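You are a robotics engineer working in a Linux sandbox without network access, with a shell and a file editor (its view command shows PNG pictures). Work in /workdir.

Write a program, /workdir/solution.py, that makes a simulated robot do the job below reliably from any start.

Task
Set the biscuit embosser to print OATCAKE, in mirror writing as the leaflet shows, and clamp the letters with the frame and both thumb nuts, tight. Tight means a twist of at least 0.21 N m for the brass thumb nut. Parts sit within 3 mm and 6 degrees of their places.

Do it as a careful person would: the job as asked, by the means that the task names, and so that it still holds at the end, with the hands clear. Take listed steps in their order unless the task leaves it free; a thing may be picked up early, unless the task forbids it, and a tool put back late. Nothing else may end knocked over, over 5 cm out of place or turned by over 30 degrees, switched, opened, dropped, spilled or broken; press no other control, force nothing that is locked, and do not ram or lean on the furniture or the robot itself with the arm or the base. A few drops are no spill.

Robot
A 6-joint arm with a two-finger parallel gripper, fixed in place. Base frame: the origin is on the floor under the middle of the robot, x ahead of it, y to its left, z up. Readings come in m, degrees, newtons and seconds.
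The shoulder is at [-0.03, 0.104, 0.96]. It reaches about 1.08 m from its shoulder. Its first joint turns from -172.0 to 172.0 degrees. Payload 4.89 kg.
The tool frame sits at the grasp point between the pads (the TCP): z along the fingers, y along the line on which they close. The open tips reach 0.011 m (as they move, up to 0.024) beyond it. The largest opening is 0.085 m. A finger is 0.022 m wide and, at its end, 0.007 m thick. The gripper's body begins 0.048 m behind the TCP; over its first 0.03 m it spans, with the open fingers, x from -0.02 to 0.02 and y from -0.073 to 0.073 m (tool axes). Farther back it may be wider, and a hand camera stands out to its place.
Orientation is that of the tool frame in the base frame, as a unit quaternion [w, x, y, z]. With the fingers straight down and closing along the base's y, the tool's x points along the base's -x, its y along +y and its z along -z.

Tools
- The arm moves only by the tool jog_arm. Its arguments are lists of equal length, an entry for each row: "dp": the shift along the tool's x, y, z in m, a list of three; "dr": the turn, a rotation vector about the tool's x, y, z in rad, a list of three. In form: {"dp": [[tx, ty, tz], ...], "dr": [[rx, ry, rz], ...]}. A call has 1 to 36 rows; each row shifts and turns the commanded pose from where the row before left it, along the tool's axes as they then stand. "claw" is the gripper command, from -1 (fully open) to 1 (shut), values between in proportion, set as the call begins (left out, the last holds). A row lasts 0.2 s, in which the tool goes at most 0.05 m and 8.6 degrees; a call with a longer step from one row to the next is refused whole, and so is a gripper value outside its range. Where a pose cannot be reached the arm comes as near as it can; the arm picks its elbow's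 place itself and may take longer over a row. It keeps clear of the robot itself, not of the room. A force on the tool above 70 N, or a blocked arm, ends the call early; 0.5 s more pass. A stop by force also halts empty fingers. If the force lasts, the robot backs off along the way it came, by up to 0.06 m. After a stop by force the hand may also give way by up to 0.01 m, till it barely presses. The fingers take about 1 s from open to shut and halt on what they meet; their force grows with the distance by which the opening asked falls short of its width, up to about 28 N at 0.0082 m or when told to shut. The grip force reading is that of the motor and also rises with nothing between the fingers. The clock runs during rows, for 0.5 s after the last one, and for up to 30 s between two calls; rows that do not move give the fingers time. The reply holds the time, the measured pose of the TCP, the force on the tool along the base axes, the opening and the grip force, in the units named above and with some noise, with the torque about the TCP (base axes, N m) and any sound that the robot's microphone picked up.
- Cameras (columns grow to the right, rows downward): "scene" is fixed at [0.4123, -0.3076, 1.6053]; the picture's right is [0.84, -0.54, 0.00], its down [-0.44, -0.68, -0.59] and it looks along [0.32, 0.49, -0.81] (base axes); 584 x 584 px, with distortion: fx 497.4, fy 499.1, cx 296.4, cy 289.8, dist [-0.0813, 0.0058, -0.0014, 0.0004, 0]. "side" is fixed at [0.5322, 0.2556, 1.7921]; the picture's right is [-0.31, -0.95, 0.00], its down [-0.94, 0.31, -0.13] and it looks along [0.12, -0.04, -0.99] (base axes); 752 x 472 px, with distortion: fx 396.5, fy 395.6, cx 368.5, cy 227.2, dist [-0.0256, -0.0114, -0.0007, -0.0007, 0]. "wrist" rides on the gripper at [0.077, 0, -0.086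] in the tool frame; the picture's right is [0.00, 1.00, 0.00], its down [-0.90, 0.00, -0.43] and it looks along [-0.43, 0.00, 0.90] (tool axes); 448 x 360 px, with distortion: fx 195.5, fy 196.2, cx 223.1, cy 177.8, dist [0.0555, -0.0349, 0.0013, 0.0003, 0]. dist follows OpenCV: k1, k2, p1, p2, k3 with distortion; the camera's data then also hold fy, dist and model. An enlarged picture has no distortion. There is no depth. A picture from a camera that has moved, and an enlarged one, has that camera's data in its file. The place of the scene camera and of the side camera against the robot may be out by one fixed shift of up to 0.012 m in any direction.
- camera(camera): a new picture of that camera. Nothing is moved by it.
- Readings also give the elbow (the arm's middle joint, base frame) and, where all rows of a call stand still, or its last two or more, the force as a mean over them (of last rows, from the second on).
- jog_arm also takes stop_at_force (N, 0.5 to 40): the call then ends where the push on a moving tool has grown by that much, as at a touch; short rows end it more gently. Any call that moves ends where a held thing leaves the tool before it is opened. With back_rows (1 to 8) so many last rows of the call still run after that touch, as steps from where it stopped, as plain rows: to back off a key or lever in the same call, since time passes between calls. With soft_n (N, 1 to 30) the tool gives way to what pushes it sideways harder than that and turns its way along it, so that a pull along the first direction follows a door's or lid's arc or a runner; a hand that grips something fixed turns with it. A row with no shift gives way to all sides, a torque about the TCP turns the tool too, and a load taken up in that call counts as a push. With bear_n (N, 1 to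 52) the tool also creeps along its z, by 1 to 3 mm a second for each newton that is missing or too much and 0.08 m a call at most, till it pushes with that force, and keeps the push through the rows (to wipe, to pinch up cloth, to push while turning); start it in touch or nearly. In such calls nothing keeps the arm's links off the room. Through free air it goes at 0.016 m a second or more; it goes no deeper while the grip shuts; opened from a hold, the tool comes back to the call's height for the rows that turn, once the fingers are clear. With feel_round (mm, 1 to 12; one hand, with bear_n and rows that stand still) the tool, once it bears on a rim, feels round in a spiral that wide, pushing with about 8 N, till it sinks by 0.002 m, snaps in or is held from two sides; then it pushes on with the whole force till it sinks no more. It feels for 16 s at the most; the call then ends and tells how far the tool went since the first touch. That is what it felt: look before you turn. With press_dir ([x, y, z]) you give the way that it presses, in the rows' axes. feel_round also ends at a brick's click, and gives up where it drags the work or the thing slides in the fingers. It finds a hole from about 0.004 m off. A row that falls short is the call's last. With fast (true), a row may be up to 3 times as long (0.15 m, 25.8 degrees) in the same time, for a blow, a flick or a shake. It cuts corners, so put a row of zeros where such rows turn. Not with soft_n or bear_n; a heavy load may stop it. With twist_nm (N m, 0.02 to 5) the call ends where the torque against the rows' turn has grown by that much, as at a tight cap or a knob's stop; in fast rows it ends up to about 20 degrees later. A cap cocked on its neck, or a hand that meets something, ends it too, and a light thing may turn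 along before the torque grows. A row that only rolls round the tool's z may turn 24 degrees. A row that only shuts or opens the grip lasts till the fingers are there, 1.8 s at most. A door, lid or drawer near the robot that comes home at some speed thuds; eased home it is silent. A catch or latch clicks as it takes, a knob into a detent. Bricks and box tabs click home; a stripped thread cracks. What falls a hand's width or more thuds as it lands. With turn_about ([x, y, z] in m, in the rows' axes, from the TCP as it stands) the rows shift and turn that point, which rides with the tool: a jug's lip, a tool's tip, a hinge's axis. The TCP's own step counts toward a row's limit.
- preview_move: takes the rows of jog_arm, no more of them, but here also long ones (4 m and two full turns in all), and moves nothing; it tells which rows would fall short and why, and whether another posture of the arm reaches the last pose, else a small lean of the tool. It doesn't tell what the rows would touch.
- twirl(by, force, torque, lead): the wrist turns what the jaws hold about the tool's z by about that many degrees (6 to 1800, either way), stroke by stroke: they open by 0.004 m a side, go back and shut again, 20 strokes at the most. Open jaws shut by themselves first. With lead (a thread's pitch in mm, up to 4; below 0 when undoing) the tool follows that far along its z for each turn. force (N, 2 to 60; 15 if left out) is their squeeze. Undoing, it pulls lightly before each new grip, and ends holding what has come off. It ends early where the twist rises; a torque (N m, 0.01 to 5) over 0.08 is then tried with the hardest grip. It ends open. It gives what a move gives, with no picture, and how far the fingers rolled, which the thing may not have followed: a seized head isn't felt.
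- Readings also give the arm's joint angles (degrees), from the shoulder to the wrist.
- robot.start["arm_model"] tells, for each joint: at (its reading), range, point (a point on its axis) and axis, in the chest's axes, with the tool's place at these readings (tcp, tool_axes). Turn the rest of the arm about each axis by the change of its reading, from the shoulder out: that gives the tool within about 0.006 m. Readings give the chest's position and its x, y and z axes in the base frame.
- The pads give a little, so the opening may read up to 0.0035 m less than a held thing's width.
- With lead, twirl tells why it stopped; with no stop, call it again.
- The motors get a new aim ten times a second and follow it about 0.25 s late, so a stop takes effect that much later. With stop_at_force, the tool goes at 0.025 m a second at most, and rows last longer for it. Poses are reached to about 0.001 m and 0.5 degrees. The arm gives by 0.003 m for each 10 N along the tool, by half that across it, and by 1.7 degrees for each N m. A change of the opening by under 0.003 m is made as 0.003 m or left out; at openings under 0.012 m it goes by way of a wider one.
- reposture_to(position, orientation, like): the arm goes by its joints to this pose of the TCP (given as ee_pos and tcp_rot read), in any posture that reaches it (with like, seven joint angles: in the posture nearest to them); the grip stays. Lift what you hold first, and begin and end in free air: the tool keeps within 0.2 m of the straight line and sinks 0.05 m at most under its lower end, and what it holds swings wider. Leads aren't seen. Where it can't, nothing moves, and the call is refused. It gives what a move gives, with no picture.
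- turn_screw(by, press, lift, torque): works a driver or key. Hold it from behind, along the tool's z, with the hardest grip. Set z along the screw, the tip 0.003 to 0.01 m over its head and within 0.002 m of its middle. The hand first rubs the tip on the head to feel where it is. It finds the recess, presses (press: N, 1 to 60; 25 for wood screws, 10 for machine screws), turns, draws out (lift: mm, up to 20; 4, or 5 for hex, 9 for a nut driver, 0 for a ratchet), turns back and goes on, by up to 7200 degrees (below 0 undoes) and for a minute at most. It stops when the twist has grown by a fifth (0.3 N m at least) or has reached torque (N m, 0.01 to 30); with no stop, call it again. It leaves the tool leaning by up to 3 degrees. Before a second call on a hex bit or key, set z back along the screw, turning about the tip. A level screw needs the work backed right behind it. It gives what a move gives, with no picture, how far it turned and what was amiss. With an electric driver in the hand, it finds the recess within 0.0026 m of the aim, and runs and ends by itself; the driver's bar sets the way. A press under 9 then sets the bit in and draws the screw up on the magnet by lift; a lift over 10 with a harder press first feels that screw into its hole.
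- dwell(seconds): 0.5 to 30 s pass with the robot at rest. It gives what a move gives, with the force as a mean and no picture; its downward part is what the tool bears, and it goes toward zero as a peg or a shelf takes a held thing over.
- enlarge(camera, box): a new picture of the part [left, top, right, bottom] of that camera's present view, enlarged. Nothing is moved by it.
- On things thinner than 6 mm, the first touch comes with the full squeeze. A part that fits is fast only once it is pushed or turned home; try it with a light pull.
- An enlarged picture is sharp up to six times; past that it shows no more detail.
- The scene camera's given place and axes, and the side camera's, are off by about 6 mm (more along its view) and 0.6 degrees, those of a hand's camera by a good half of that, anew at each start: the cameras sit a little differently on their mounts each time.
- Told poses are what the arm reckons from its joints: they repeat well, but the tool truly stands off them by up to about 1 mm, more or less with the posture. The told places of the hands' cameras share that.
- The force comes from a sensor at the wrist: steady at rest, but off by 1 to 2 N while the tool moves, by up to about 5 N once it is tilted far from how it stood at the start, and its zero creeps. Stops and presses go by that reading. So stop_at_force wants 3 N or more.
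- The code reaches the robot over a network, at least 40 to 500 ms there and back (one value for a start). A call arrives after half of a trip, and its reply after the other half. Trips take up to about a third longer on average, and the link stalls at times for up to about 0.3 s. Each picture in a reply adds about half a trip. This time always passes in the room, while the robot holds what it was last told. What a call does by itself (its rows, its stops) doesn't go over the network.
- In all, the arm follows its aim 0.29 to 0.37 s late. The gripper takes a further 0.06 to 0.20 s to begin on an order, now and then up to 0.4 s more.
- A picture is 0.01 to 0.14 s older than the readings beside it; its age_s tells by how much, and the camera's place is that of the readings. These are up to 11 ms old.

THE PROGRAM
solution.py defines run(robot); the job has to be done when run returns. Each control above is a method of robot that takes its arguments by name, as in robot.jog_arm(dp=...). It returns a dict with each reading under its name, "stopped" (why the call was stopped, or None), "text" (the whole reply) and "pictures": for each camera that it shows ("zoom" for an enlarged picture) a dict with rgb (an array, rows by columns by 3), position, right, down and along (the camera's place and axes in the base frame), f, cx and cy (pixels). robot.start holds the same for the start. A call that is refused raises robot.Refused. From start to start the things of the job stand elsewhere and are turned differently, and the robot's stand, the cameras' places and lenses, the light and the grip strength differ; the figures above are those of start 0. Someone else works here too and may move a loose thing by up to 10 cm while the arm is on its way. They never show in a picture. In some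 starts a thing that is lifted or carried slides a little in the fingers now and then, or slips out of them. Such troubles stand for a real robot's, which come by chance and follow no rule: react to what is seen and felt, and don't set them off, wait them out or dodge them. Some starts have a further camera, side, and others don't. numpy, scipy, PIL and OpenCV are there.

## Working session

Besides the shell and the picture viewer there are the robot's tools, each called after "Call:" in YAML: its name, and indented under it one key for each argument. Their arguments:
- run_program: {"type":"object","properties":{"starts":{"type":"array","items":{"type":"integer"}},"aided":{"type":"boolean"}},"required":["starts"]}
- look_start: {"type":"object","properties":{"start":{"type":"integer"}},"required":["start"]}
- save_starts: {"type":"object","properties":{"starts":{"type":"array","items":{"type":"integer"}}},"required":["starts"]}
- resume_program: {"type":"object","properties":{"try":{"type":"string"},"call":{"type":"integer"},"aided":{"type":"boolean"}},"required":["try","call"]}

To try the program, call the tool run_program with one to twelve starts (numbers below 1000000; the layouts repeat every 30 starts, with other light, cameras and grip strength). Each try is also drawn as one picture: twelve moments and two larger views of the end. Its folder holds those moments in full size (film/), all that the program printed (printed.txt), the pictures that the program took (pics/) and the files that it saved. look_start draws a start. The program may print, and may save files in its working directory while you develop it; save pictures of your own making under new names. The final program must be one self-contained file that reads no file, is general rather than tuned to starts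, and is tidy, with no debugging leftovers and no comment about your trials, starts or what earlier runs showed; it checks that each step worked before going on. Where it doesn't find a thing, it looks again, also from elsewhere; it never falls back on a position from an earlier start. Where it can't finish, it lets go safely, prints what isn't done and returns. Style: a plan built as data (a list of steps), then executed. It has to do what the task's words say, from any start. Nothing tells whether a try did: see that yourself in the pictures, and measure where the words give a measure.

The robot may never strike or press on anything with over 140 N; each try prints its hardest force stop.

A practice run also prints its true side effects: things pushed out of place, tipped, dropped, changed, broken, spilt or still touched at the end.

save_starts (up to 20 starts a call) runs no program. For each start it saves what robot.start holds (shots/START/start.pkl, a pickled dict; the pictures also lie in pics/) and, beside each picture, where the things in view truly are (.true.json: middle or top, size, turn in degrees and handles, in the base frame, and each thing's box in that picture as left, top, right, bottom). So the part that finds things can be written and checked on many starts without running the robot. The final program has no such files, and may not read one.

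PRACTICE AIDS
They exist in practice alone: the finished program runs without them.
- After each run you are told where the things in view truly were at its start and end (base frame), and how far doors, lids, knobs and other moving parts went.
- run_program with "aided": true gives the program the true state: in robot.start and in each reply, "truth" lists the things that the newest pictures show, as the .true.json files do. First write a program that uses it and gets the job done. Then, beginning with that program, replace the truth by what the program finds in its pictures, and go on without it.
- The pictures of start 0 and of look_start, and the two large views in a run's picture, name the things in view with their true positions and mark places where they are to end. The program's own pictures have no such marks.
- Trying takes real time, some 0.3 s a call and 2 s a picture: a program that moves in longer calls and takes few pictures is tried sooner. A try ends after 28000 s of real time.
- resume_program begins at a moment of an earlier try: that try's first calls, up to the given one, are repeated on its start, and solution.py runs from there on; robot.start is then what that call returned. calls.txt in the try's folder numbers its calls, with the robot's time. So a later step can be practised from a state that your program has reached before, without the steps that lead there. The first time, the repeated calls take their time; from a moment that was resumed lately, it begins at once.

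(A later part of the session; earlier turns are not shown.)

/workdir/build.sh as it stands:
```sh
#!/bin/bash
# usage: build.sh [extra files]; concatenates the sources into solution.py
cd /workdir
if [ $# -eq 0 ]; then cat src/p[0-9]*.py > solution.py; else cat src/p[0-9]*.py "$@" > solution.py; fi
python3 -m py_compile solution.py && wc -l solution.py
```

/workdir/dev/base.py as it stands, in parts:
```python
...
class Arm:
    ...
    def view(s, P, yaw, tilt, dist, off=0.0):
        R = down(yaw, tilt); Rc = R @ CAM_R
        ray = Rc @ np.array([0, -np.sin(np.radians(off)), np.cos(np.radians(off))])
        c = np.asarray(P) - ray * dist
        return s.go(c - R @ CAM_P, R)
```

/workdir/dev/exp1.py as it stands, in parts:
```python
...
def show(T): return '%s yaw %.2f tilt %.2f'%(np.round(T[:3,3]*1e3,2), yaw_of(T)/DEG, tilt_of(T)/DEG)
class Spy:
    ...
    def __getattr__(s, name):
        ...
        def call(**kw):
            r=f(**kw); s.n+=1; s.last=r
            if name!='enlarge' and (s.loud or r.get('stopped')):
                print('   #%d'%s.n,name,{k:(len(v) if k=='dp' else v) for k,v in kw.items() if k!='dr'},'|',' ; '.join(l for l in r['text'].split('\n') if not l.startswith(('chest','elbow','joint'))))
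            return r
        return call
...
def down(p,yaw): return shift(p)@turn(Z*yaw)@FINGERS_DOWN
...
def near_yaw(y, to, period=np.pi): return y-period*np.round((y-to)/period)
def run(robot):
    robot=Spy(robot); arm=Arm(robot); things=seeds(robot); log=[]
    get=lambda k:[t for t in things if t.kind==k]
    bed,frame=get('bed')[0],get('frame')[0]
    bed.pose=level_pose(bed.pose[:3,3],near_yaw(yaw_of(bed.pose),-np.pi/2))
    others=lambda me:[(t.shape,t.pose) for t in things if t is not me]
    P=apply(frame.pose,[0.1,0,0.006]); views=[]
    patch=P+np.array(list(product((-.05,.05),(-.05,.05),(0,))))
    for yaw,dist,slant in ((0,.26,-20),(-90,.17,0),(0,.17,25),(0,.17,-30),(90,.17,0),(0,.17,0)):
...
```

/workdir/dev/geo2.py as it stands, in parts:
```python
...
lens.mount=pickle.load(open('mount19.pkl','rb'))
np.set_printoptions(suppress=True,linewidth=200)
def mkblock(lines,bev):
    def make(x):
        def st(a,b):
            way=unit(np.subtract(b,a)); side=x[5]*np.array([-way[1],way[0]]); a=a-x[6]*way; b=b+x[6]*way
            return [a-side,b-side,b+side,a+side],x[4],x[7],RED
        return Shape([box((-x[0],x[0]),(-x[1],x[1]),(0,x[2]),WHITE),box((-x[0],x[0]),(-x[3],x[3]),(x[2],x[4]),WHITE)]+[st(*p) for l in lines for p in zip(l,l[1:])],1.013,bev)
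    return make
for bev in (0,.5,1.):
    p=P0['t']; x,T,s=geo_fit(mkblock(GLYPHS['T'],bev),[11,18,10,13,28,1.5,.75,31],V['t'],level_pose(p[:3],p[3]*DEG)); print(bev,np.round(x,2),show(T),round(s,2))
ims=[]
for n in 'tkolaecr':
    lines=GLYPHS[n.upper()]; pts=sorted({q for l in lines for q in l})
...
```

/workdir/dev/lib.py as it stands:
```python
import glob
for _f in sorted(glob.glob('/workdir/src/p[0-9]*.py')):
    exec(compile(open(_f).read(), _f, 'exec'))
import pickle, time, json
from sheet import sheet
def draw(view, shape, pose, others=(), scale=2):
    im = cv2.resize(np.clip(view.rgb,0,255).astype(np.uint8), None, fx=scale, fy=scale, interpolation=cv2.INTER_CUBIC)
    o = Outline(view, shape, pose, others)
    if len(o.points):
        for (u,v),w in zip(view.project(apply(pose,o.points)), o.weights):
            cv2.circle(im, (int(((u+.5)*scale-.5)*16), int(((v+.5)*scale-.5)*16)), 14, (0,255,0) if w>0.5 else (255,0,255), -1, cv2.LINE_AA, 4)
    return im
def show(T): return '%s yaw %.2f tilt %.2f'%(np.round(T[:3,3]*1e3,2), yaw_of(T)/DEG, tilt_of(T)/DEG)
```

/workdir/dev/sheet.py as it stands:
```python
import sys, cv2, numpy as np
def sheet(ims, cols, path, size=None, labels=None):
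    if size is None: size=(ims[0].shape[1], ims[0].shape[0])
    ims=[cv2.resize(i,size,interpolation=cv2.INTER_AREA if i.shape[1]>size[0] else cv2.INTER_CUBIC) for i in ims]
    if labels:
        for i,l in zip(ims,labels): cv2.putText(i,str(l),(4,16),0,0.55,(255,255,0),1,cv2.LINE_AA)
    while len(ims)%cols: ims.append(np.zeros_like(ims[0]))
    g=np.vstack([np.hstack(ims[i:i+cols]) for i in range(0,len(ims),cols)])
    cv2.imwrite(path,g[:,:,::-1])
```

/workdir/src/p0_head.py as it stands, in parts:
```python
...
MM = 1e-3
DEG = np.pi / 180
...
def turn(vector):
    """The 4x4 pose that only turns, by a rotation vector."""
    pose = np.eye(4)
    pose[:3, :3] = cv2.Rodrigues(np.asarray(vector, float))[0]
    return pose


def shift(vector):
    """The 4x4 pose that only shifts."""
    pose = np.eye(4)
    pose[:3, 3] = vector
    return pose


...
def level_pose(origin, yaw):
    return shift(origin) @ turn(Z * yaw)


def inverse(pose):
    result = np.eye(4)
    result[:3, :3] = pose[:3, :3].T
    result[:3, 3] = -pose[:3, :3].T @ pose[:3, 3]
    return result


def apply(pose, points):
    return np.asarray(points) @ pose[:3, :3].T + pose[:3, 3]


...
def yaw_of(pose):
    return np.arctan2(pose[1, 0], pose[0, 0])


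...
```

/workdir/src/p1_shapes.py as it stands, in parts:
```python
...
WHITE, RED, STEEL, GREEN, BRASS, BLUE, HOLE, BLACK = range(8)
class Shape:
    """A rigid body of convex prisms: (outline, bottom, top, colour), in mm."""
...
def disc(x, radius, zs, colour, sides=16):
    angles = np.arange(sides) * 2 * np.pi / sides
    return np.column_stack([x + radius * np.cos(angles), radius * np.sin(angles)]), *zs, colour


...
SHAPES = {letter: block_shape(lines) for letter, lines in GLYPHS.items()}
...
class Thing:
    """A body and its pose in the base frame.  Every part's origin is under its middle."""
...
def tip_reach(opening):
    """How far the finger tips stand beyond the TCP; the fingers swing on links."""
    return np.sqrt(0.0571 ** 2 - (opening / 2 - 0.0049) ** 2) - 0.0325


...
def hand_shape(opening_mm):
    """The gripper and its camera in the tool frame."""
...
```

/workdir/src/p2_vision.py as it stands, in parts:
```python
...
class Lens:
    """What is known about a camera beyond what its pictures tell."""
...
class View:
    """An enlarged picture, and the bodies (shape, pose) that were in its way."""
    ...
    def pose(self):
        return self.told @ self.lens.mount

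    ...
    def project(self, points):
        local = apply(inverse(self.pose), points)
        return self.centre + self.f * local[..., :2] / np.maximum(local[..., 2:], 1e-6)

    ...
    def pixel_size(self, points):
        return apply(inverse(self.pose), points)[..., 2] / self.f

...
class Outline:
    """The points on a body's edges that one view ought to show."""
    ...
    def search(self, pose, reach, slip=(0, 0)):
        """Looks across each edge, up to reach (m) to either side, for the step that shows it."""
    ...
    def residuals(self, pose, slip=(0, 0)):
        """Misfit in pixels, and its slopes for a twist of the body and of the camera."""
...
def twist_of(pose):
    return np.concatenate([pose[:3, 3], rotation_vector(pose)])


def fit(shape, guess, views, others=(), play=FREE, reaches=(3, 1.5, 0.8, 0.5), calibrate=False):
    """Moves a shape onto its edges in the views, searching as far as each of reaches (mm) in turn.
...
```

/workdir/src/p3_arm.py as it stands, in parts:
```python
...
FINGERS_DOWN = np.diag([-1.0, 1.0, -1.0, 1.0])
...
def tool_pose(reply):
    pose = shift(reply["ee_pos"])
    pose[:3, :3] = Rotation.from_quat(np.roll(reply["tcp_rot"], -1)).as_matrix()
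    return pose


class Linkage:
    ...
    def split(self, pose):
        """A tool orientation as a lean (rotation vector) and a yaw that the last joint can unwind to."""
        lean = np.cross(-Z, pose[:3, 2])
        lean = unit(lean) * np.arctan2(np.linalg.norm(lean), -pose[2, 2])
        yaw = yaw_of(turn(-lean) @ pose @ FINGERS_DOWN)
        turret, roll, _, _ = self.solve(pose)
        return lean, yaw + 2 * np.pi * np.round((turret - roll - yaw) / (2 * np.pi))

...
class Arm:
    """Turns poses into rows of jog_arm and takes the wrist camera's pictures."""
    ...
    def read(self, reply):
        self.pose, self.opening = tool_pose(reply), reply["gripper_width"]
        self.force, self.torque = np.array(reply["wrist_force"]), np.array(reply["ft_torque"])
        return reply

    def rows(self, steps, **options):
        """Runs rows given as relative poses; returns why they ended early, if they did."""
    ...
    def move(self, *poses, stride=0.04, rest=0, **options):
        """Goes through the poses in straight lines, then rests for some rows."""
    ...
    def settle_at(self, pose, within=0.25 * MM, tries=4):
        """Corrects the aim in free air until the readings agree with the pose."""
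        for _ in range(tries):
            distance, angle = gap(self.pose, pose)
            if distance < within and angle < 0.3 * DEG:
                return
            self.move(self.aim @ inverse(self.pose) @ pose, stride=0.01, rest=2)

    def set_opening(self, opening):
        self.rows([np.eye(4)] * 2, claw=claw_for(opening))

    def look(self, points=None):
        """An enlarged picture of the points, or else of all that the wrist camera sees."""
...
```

View /workdir/runs/009_start6/film.png

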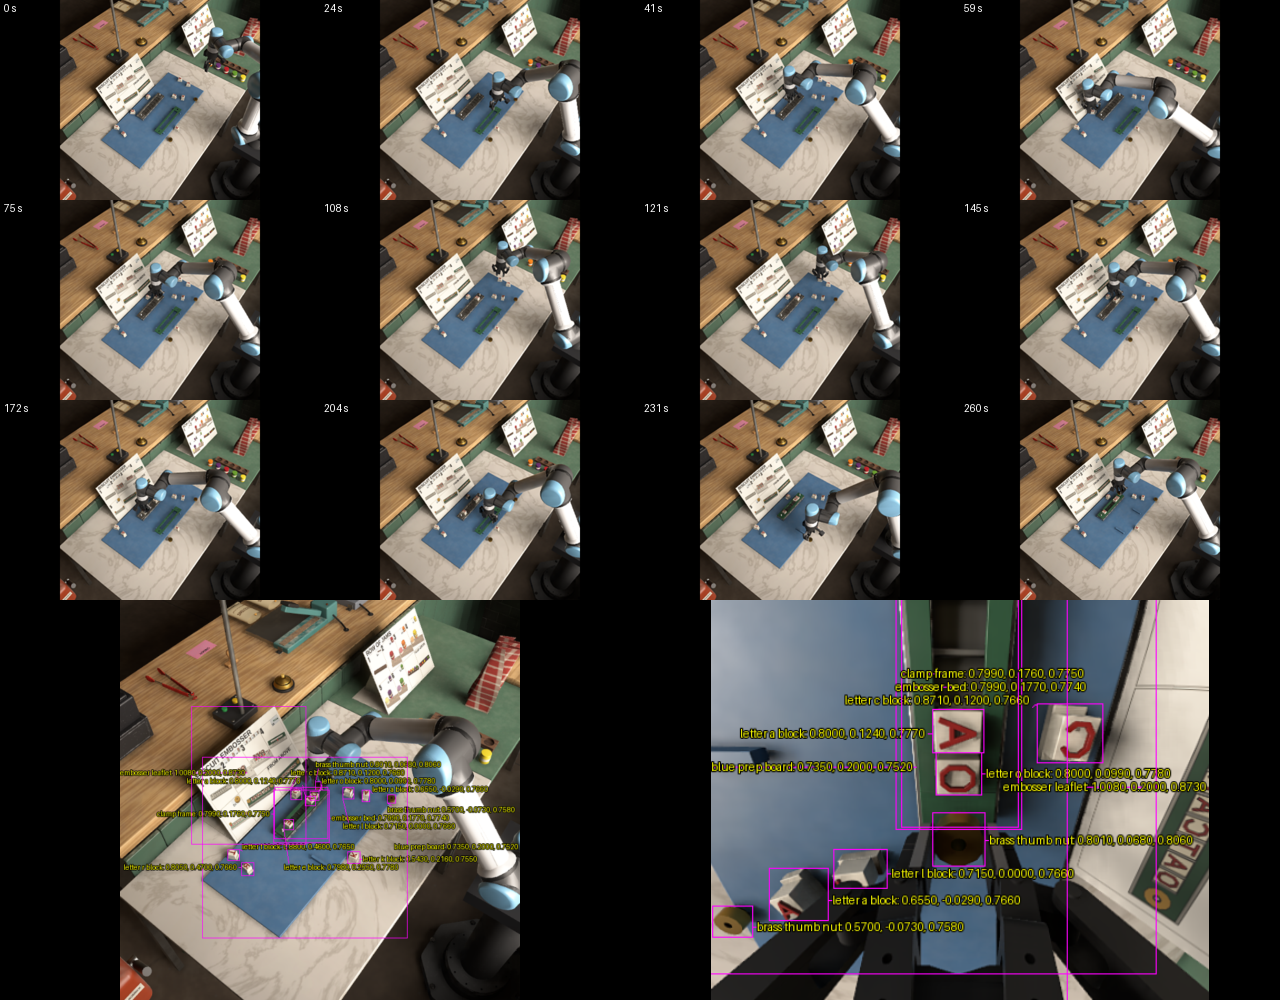

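```bash
cd /workdir/dev; sed -e 's/ ; tcp_rot: [^;]*;/;/; s/gripper_width/w/; s/gripper_force/gf/; s/wrist_force/F/; s/ft_torque/Tq/; s/ee_pos/p/; s/jog_arm//' ../runs/009_start6/printed.txt | cut -c1-220 | sed -n 131,146p; python3 - <<'E'
from lib import *
L=pickle.load(open('../runs/009_start6/log.pkl','rb')); print(len(L))
sheet([L[i]['rgb'] for i in (9,10,11,12,15,16,20,21,24,25,26,27,28,29,30,31)],4,'a.png',labels=(9,10,11,12,15,16,20,21,24,25,26,27,28,29,30,31))
E
```

```text
===== nut
   #129  {'dp': 17} | t: 230.6 ; p: [0.5298, 0.3121, 0.8179]; F: [-0.2, 0.4, -0.1] ; mean force: [0.11, 0.27, -0.43] ; Tq: [-0.05, -0.03, 0.02] ; w: 0.0663 ; gf: 0.1
   #130  {'dp': 2, 'claw': -0.19999999999999996} | t: 232.1 ; p: [0.5298, 0.3121, 0.8179]; F: [-0.3, 0.2, 0.1] ; mean force: [-0.25, 0.22, -0.01] ; Tq: [-0.01, -0.04, 0.03] ; w: 0.0512 ; gf: 0.0
seen nut [530.07 311.92 740.  ] yaw -19.51 tilt 0.00 0.864155559359644
   #132  {'dp': 1} | t: 233.1 ; p: [0.5294, 0.3128, 0.8027]; F: [0.1, 0.1, 0.3] ; Tq: [-0.03, 0.02, 0.0] ; w: 0.0512 ; gf: 0.1
   #133  {'dp': 5, 'stop_at_force': 8} | t: 235.4 ; p: [0.5293, 0.3132, 0.7727]; F: [0.4, 0.6, 0.2] ; mean force: [0.2, 0.71, 0.19] ; Tq: [-0.09, 0.07, 0.02] ; w: 0.0512 ; gf: 0.1
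   #134  {'dp': 3} | t: 236.8 ; p: [0.5304, 0.3115, 0.7719]; F: [0.3, -0.3, -0.9] ; mean force: [0.1, 0.04, -0.74] ; Tq: [0.04, 0.05, 0.01] ; w: 0.0512 ; gf: 0.0
   #135  {'dp': 3} | t: 238.1 ; p: [0.5304, 0.3115, 0.7719]; F: [0.0, -0.4, -0.9] ; mean force: [0.04, -0.33, -0.87] ; Tq: [0.05, 0.01, 0.02] ; w: 0.0512 ; gf: 0.1
   #136  {'dp': 3} | t: 239.4 ; p: [0.53, 0.3123, 0.7719]; F: [0.4, -0.2, -0.4] ; mean force: [0.33, -0.04, -0.42] ; Tq: [0.03, 0.06, 0.01] ; w: 0.0512 ; gf: 0.0
   #137  {'dp': 3} | t: 240.7 ; p: [0.5298, 0.3123, 0.7718]; F: [0.7, -0.1, -0.4] ; mean force: [0.64, -0.1, -0.46] ; Tq: [0.01, 0.11, 0.0] ; w: 0.0512 ; gf: 0.1
   #138  {'dp': 2, 'claw': 1.0} | t: 242.6 ; p: [0.5298, 0.3123, 0.7719]; F: [0.6, 0.5, -0.2] ; mean force: [0.67, 0.22, -0.32] ; Tq: [-0.07, 0.1, 0.0] ; w: 0.0289 ; gf: 44.7
   #139  {'dp': 3} | t: 243.9 ; p: [0.5298, 0.3123, 0.7719]; F: [0.7, 0.4, -0.1] ; mean force: [0.64, 0.42, -0.28] ; Tq: [-0.05, 0.11, 0.01] ; w: 0.0289 ; gf: 45.0
   #140  {'dp': 6} | t: 245.8 ; p: [0.5299, 0.3115, 0.8318]; F: [0.1, -0.3, -1.3] ; mean force: [-0.12, -0.19, -1.11] ; Tq: [0.05, 0.03, -0.02] ; w: 0.0289 ; gf: 44.9
   #141  {'dp': 17} | t: 249.9 ; p: [0.8003, 0.0652, 0.8391]; F: [0.0, 0.2, -0.6] ; mean force: [0.2, 0.29, -0.85] ; Tq: [-0.03, 0.0, 0.01] ; w: 0.0289 ; gf: 44.7
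in hand change [-1.39 -0.03  0.92  0.3   0.27  0.01] 0.6857386139891352
bed change [-5.03  0.72  0.    0.   -0.   -0.25] 0.9148157831437574
32
```

View /workdir/dev/a.png

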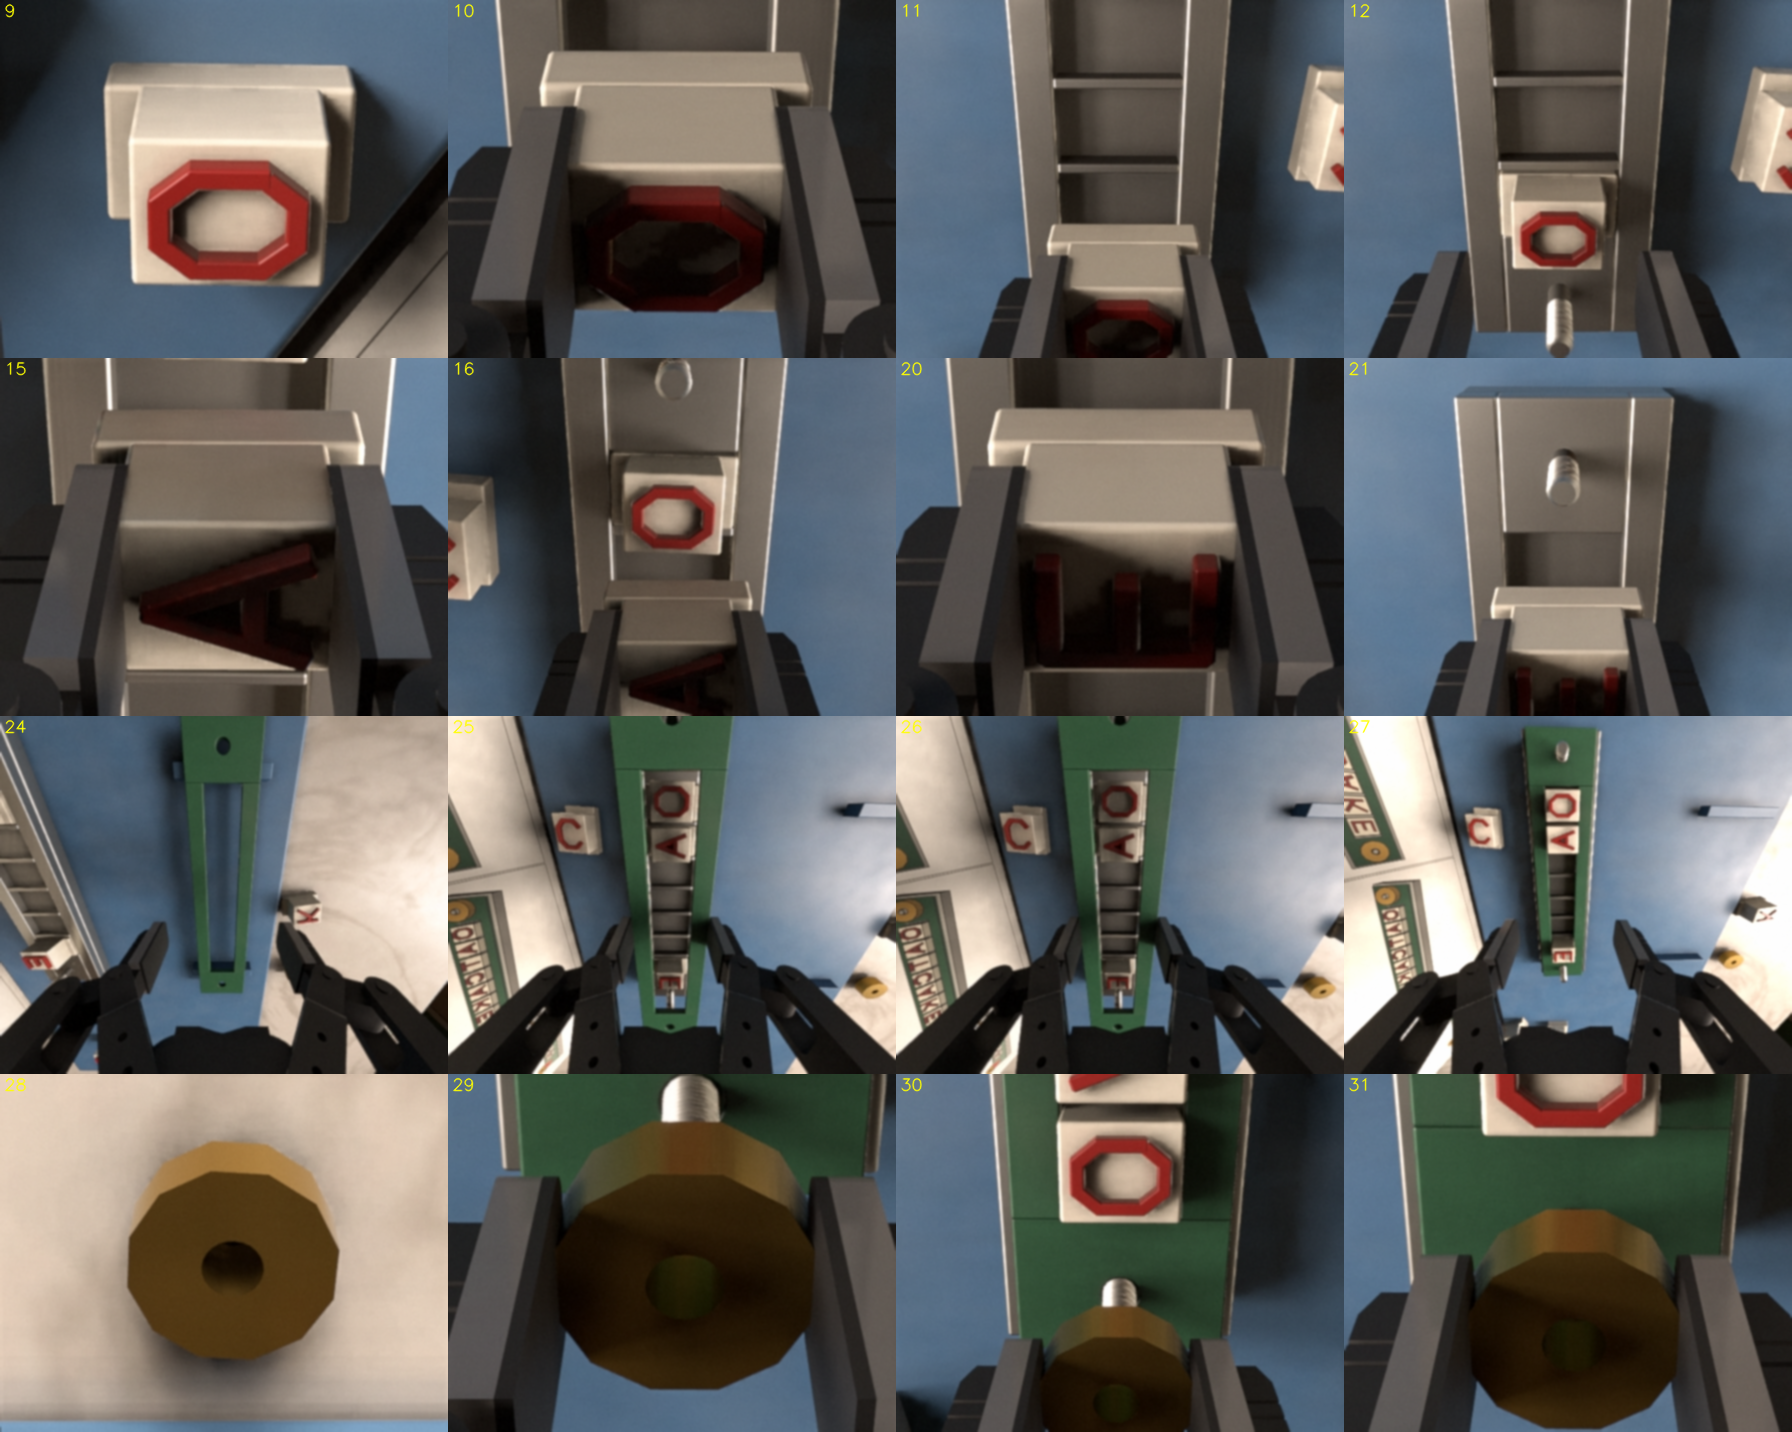

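```bash
cd /workdir/dev; cat >> lib.py <<'E'
def load_view(d,lens,opening=None):
    v=View(dict(position=d['told'][:3,3],right=d['told'][:3,0],down=d['told'][:3,1],along=d['told'][:3,2],f=d['f'],cx=d['centre'][0],cy=d['centre'][1],rgb=d['rgb']),lens,(hand_shape(opening or d.get('opening',85)),d['tool']))
    v.rgb=d['rgb'].astype(np.float32); return v
def tw(T): return np.round(twist_of(T)*[1e3,1e3,1e3,57.3,57.3,57.3],2)
def draw_found(view,shape,pose,others=(),scale=2,gamma=0.6):
    im=cv2.resize((255*(np.clip(view.rgb,0,255)/255)**gamma).astype(np.uint8),None,fx=scale,fy=scale,interpolation=cv2.INTER_CUBIC)
    o=Outline(view,shape,pose,others)
    if len(o.points):
        o.search(pose,0.5*MM); m=o.residuals(pose)[0]
        allowed=max(1.0,0.3*MM/np.median(view.pixel_size(apply(pose,o.points))))
        for (u,v),t,mm in zip(view.project(apply(pose,o.points)),o.trust,m):
            cv2.circle(im,(int(((u+.5)*scale-.5)*16),int(((v+.5)*scale-.5)*16)),24,(0,255,0) if t>0.5 and abs(mm)<allowed else (255,255,0) if t>0.5 else (0,120,255),-1,cv2.LINE_AA,4)
    return im
E
cat > t2.py <<'E'
from lib import *
np.set_printoptions(suppress=True)
L=pickle.load(open('../runs/009_start6/log.pkl','rb')); S=pickle.load(open('../runs/009_start6/state.pkl','rb'))
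lens=Lens(); lens.mount=S['mount']
ims=[]
for i,k in ((10,'O'),(15,'A'),(20,'E')):
    v=load_view(L[i],lens,26); T=L[i]['tool']
    best=None
    for flip in (0,np.pi):
        g=T@shift([0,0,0.013+tip_reach(0.026)])@FINGERS_DOWN@turn(Z*flip)
        p,sc=fit(SHAPES[k],g,[v],[],(3*MM,3*MM,2*MM,.1,.1,.1))
        if best is None or sc>best[0]: best=(sc,p,g)
    sc,p,g=best
    print(k,sc,tw(inverse(g)@p))
    ims.append(draw_found(v,SHAPES[k],p))
v=load_view(L[29],lens,29); g=L[29]['tool']@S['held']
ims.append(draw_found(v,SHAPES['nut'],g))
sheet(ims,2,'a.png')
E
python3 t2.py
```

```text
O 0.491418615089419 [-0.44  0.06 -0.31 -0.46  0.19  0.09]
A 0.47644697942426584 [-1.81  0.06  0.17 -0.26  1.16  0.29]
E 0.4830744432083969 [ 0.96 -0.5  -1.63 -0.64 -0.08 -0.58]
```

View /workdir/dev/a.png

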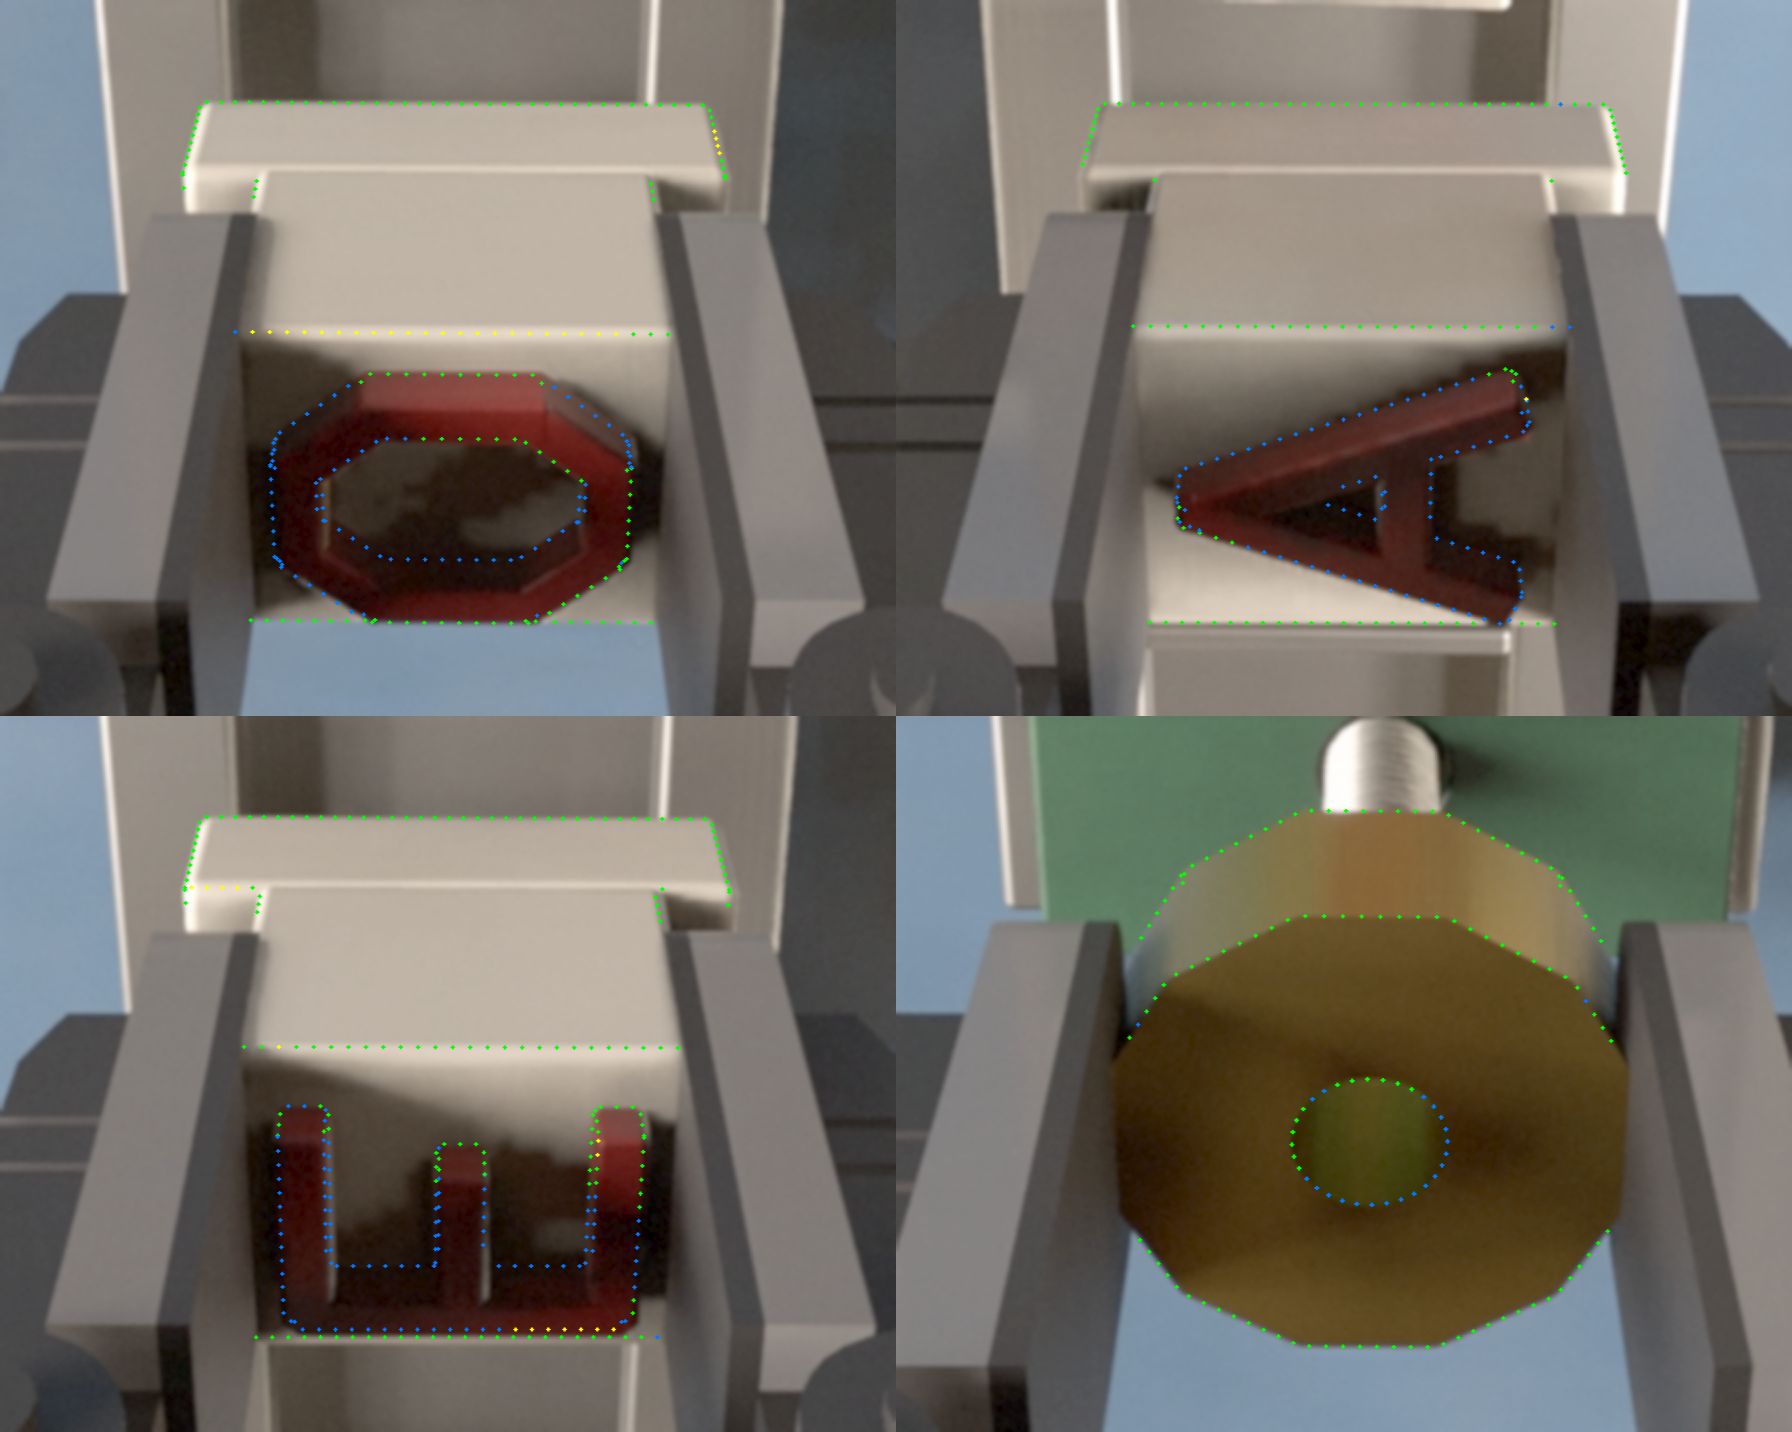

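```bash
cd /workdir; python3 - <<'E'
s=open('dev/exp1.py').read()
open('dev/expbase.py','w').write(s[:s.index('def run(robot)')]+'''
np.set_printoptions(suppress=True,linewidth=200)
def tw(T): return np.round(twist_of(T)*[1e3,1e3,1e3,57.3,57.3,57.3],2)
def resume(robot,start,run):
    robot=Spy(robot); now=robot.start; robot.start=pickle.load(open(f'/workdir/shots/{start}/start.pkl','rb'))
    arm=Arm(robot); arm.read(now); S=pickle.load(open(f'/workdir/runs/{run}/state.pkl','rb'))
    arm.lens.mount=S['mount']; arm.aim=arm.pose; robot.loud=True
    return robot,arm,[Thing(*t) for t in S['things']],S
def patch(P,h): return P+np.array(list(product((-h,h),(-h,h),(0,))))
def dump(log): pickle.dump([dict(rgb=v.rgb.astype(np.uint8),told=v.told,f=v.f,centre=v.centre,tool=v.hand[0][1]) for v in log],open('log.pkl','wb'))
STILL=np.eye(4)
''')
s=open('dev/expbase.py').read()
s=s.replace("'|',' ; '.join(l for l in r['text'].split('\\n') if not l.startswith(('chest','elbow','joint'))))","'|','t%.0f'%r['t'],'p',np.round(np.array(r['ee_pos'])*1e3,1),'yaw %.1f'%(yaw_of(tool_pose(r)@FINGERS_DOWN)/DEG),'F',r.get('mean force',r['wrist_force']),'T',r['ft_torque'],'w',r['gripper_width'],r['gripper_force'],' ; '.join(l for l in r['text'].split('\\n') if not l.startswith(('chest','elbow','joint','t:','ee_pos','tcp_rot','wrist_f','mean f','ft_t','gripper_'))))")
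open('dev/expbase.py','w').write(s)
E
cat > dev/exp2.py <<'E'
def run(robot):
    robot,arm,things,S=resume(robot,6,'009_start6'); log=[]; held=S['held']
    arm.aim=S['aim']
    yaw=yaw_of(arm.pose@FINGERS_DOWN)
    # stud from two sides
    c=np.array([0.8013,0.0659,0.798])
    for y in (yaw,yaw+np.pi/2,yaw):
        arm.move(down(c+[0,0,0.07],y),rest=3); log.append(arm.look(patch(c-[0,0,.005],0.025)))
    stud=Shape([disc(0,4,(-18,0),STEEL)],1.0,0.8)
    p,sc=fit(stud,shift(c),log[:2],[],(.01,.01,1e-3,1e-6,1e-6,1e-6)); print('stud',show(p),sc); c=p[:3,3]
    T=down([0,0,0],yaw); over=shift(c+[0,0,0.003]-(T@held)[:3,3]*[0.5,0.5,1])@T
    arm.move(over,stride=0.02,rest=3); arm.settle_at(over)
    arm.move(shift([0,0,-0.02])@arm.aim,stride=0.001,stop_at_force=4); arm.read(robot.dwell(seconds=0.5))
    z=lambda:print('nut',show(arm.pose@held))
    z(); arm.rows([STILL]*8,bear_n=5); arm.aim=arm.pose; z()
    for i in range(3):
        arm.rows([turn(Z*10*DEG)]*3+[STILL]*2,bear_n=4); arm.aim=arm.pose; z()
    arm.move(shift([0,0,0.002])@arm.aim,stride=0.001,stop_at_force=4,rest=2); z()
    log.append(arm.look(patch(c,0.03)))
    arm.set_opening(0.038); log.append(arm.look(patch(c,0.03)))
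    nut=Thing('nut',arm.pose@held)
    def see():
        v=arm.look(patch(nut.middle,0.025)); log.append(v)
        best=max((fit(nut.shape,level_pose([*c[:2],nut.pose[2,3]],a*DEG),[v],[],(.5*MM,.5*MM,.01,.02,.02,.5)) for a in (0,10,20)),key=lambda r:r[1])
        nut.pose=best[0]; print('seen nut',show(nut.pose),best[1])
    see()
    g=down([*c[:2],nut.pose[2,3]+0.010+tip_reach(0.029)],yaw); arm.move(g,rest=3); arm.settle_at(g)
    for i in range(2):
        arm.read(robot.twirl(by=360,lead=1.25,force=10)); arm.aim=arm.pose; see()
    dump(log)
E
./build.sh dev/expbase.py dev/exp2.py
```

```text
702 solution.py
```

Call:
resume_program:
  try: "009_start6"
  call: 148
  aided: true

```text
start 6: the program ran to its end; ended at 355 s after 31 calls; force stops 0; side effects: none; picture: runs/010_start6/film.png
truly, at the start (base frame, m): embosser bed middle [0.801, 0.175, 0.774], turned -89.0 degrees; letter o block middle [0.874, 0.294, 0.766], turned -57.0 degrees; letter a block middle [0.774, -0.166, 0.766], turned 112.0 degrees; letter t block middle [0.88, 0.46, 0.765], turned 111.0 degrees; letter c block middle [0.871, 0.12, 0.766], turned -3.0 degrees; letter a block middle [0.655, -0.029, 0.766], turned 23.0 degrees; letter k block middle [0.543, 0.216, 0.755], turned 100.0 degrees; letter e block middle [0.693, -0.161, 0.766], turned -65.0 degrees; clamp frame middle [0.625, 0.2, 0.767], turned -90.0 degrees; brass thumb nut middle [0.53, 0.311, 0.748], turned -19.0 degrees; brass thumb nut middle [0.57, -0.073, 0.758], turned -147.0 degrees; letter l block middle [0.715, 0.0, 0.766], turned -81.0 degrees; raspberry pot middle [0.525, -0.477, 0.763], turned -90.0 degrees; plum pot middle [0.6, -0.477, 0.763], turned -90.0 degrees;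 gooseberry pot middle [0.45, -0.477, 0.763], turned -90.0 degrees; apricot pot middle [0.675, -0.477, 0.763], turned -90.0 degrees
truly, at the end (base frame, m): embosser bed middle [0.799, 0.177, 0.774], turned -89.0 degrees; letter o block middle [0.8, 0.099, 0.778], turned -89.0 degrees; letter a block middle [0.8, 0.124, 0.777], turned -89.0 degrees; letter t block middle [0.88, 0.46, 0.765], turned 111.0 degrees; letter c block middle [0.871, 0.12, 0.766], turned -3.0 degrees; letter a block middle [0.655, -0.029, 0.766], turned 23.0 degrees; letter k block middle [0.543, 0.216, 0.755], turned 100.0 degrees; letter e block middle [0.798, 0.255, 0.778], turned -89.0 degrees; clamp frame middle [0.799, 0.176, 0.775], turned -89.0 degrees; brass thumb nut middle [0.801, 0.065, 0.79], turned 158.0 degrees; brass thumb nut middle [0.57, -0.073, 0.758], turned -147.0 degrees; letter l block middle [0.715, 0.0, 0.766], turned -81.0 degrees; blue prep board middle [0.735, 0.2, 0.752], turned -90.0 degrees; embosser leaflet middle [1.008, 0.2, 0.873], turned -90.0 degrees; letter r block middle [0.805, 0.47, 0.766], turned -94.0 degrees
8.9 F [-0.08, 0.05, -1.03] T [-0.05, 0.0, 0.02] w 0.0289 45.1 
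   #13 dwell {'seconds': 0.5} | t276 p [801.3  65.3 830.6] yaw -88.9 F [-0.08, 0.02, -1.04] T [-0.01, 0.01, 0.02] w 0.0289 45.3 
nut [801.26  66.47 799.62] yaw -103.89 tilt 0.55
   #14 jog_arm {'dp': 8, 'bear_n': 5} | t278 p [800.9  65.3 817.2] yaw -88.9 F [-0.65, 0.14, 1.14] T [-0.01, 0.05, 0.01] w 0.0276 44.7 
nut [800.86  66.47 786.22] yaw -103.89 tilt 0.55
   #15 jog_arm {'dp': 5, 'bear_n': 4} | t280 p [801.   65.2 817.1] yaw -118.7 F [-1.13, 0.14, 3.65] T [0.0, 0.04, 0.05] w 0.0276 44.9 
nut [801.54  66.26 786.12] yaw -133.69 tilt 0.57
   #16 jog_arm {'dp': 5, 'bear_n': 4} | t281 p [801.1  65.1 817. ] yaw -148.7 F [-0.32, 0.16, 4.03] T [-0.01, 0.16, 0.05] w 0.0276 44.9 
nut [802.1   65.72 786.02] yaw -163.70 tilt 0.58
   #17 jog_arm {'dp': 5, 'bear_n': 4} | t283 p [801.1  65.  816.9] yaw -179.0 F [-0.23, 0.18, 3.19] T [0.0, 0.18, 0.04] w 0.0276 44.6 
nut [802.27  65.06 785.92] yaw 166.01 tilt 0.54
   #18 jog_arm {'dp': 5, 'stop_at_force': 4} | t285 p [801.1  65.  816.9] yaw -179.0 F [1.07, 0.02, -0.14] T [-0.01, 0.14, 0.01] w 0.0276 44.1 
nut [802.27  65.06 785.92] yaw 166.01 tilt 0.54
   #20 jog_arm {'dp': 2, 'claw': 0.10588235294117654} | t286 p [801.1  65.  816.9] yaw -179.0 F [0.82, 0.15, -0.48] T [-0.03, 0.1, 0.01] w 0.038 0.1 
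seen nut [801.47  66.27 785.9 ] yaw 8.01 tilt 0.58 0.9647844169430152
   #23 jog_arm {'dp': 15} | t290 p [800.2  65.8 818.3] yaw -89.1 F [0.06, 0.05, -0.59] T [0.02, 0.0, 0.01] w 0.038 0.1 
   #24 jog_arm {'dp': 3} | t291 p [800.   66.  819.4] yaw -88.5 F [0.27, 0.25, -0.96] T [-0.05, 0.06, 0.02] w 0.038 0.1 
   #25 jog_arm {'dp': 3} | t293 p [800.1  65.9 819.4] yaw -89.0 F [0.23, 0.07, -0.92] T [-0.02, 0.07, 0.01] w 0.038 0.0 
   #26 jog_arm {'dp': 3} | t294 p [800.6  64.9 820.6] yaw -88.7 F [0.3, 0.43, -0.89] T [-0.05, 0.06, 0.01] w 0.038 0.2 
   #27 jog_arm {'dp': 3} | t295 p [801.2  66.2 819.5] yaw -88.7 F [-0.07, 0.4, -0.88] T [-0.06, 0.01, 0.01] w 0.038 0.1 
   #28 twirl {'by': 360, 'lead': 1.25, 'force': 10} | t325 p [800.9  64.4 819.3] yaw -89.2 F [0.04, 0.3, -0.13] T [-0.04, -0.01, 0.02] w 0.0421 0.0 fingers rolled: 360.0 ; strokes: 3
seen nut [800.89  66.39 784.59] yaw 8.11 tilt 0.17 0.8629145314348629
   #30 twirl {'by': 360, 'lead': 1.25, 'force': 10} | t354 p [801.   64.9 818.7] yaw -89.1 F [0.35, -0.03, -0.51] T [0.02, 0.02, 0.01] w 0.0421 0.0 fingers rolled: 360.0 ; strokes: 3
seen nut [800.74  66.46 783.26] yaw 8.69 tilt 0.13 0.8804117081345787
```

```bash
cd /workdir; head -22 runs/010_start6/printed.txt | cut -c1-300; cd dev; python3 - <<'E'
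from lib import *
L=pickle.load(open('../runs/010_start6/log.pkl','rb')); print(len(L))
sheet([l['rgb'] for l in L],4,'a.png',labels=range(len(L)))
E
```

```text
   #1 jog_arm {'dp': 4} | t258 p [801.   66.1 866.5] yaw -88.8 F [-0.29, 0.76, -1.39] T [-0.12, 0.01, 0.0] w 0.0289 45.1 
   #3 jog_arm {'dp': 15} | t262 p [801.   66.1 866.5] yaw 0.8 F [0.26, -0.18, -2.16] T [0.01, 0.07, 0.01] w 0.0289 44.6 
   #5 jog_arm {'dp': 15} | t266 p [801.2  66.  866.8] yaw -88.9 F [-0.05, 0.13, -0.39] T [0.0, 0.0, 0.02] w 0.0289 44.8 
stud [800.5   65.66 796.84] yaw 0.00 tilt 0.00 0.6834078546075304
   #7 jog_arm {'dp': 5} | t268 p [799.9  65.4 830.5] yaw -88.9 F [0.3, 0.29, -0.88] T [-0.02, 0.02, 0.02] w 0.0289 44.5 
   #8 jog_arm {'dp': 3} | t269 p [800.5  64.6 830.2] yaw -88.9 F [0.18, -0.08, -1.07] T [0.03, 0.06, 0.01] w 0.0289 44.5 
   #9 jog_arm {'dp': 3} | t270 p [800.4  64.5 831. ] yaw -88.9 F [0.23, -0.18, -0.83] T [0.03, 0.02, 0.01] w 0.0289 45.2 
   #10 jog_arm {'dp': 3} | t272 p [801.3  65.2 830.7] yaw -88.9 F [0.05, -0.08, -1.1] T [0.01, 0.02, 0.01] w 0.0289 44.3 
   #11 jog_arm {'dp': 3} | t273 p [801.3  65.4 830.6] yaw -88.9 F [-0.05, -0.08, -1.06] T [-0.03, -0.04, 0.02] w 0.0289 45.3 
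   #12 jog_arm {'dp': 3, 'stop_at_force': 4} | t274 p [801.3  65.3 830.6] yaw -88.9 F [-0.08, 0.05, -1.03] T [-0.05, 0.0, 0.02] w 0.0289 45.1 
   #13 dwell {'seconds': 0.5} | t276 p [801.3  65.3 830.6] yaw -88.9 F [-0.08, 0.02, -1.04] T [-0.01, 0.01, 0.02] w 0.0289 45.3 
nut [801.26  66.47 799.62] yaw -103.89 tilt 0.55
   #14 jog_arm {'dp': 8, 'bear_n': 5} | t278 p [800.9  65.3 817.2] yaw -88.9 F [-0.65, 0.14, 1.14] T [-0.01, 0.05, 0.01] w 0.0276 44.7 
nut [800.86  66.47 786.22] yaw -103.89 tilt 0.55
   #15 jog_arm {'dp': 5, 'bear_n': 4} | t280 p [801.   65.2 817.1] yaw -118.7 F [-1.13, 0.14, 3.65] T [0.0, 0.04, 0.05] w 0.0276 44.9 
nut [801.54  66.26 786.12] yaw -133.69 tilt 0.57
   #16 jog_arm {'dp': 5, 'bear_n': 4} | t281 p [801.1  65.1 817. ] yaw -148.7 F [-0.32, 0.16, 4.03] T [-0.01, 0.16, 0.05] w 0.0276 44.9 
nut [802.1   65.72 786.02] yaw -163.70 tilt 0.58
   #17 jog_arm {'dp': 5, 'bear_n': 4} | t283 p [801.1  65.  816.9] yaw -179.0 F [-0.23, 0.18, 3.19] T [0.0, 0.18, 0.04] w 0.0276 44.6 
nut [802.27  65.06 785.92] yaw 166.01 tilt 0.54
   #18 jog_arm {'dp': 5, 'stop_at_force': 4} | t285 p [801.1  65.  816.9] yaw -179.0 F [1.07, 0.02, -0.14] T [-0.01, 0.14, 0.01] w 0.0276 44.1 
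nut [802.27  65.06 785.92] yaw 166.01 tilt 0.54
8
```

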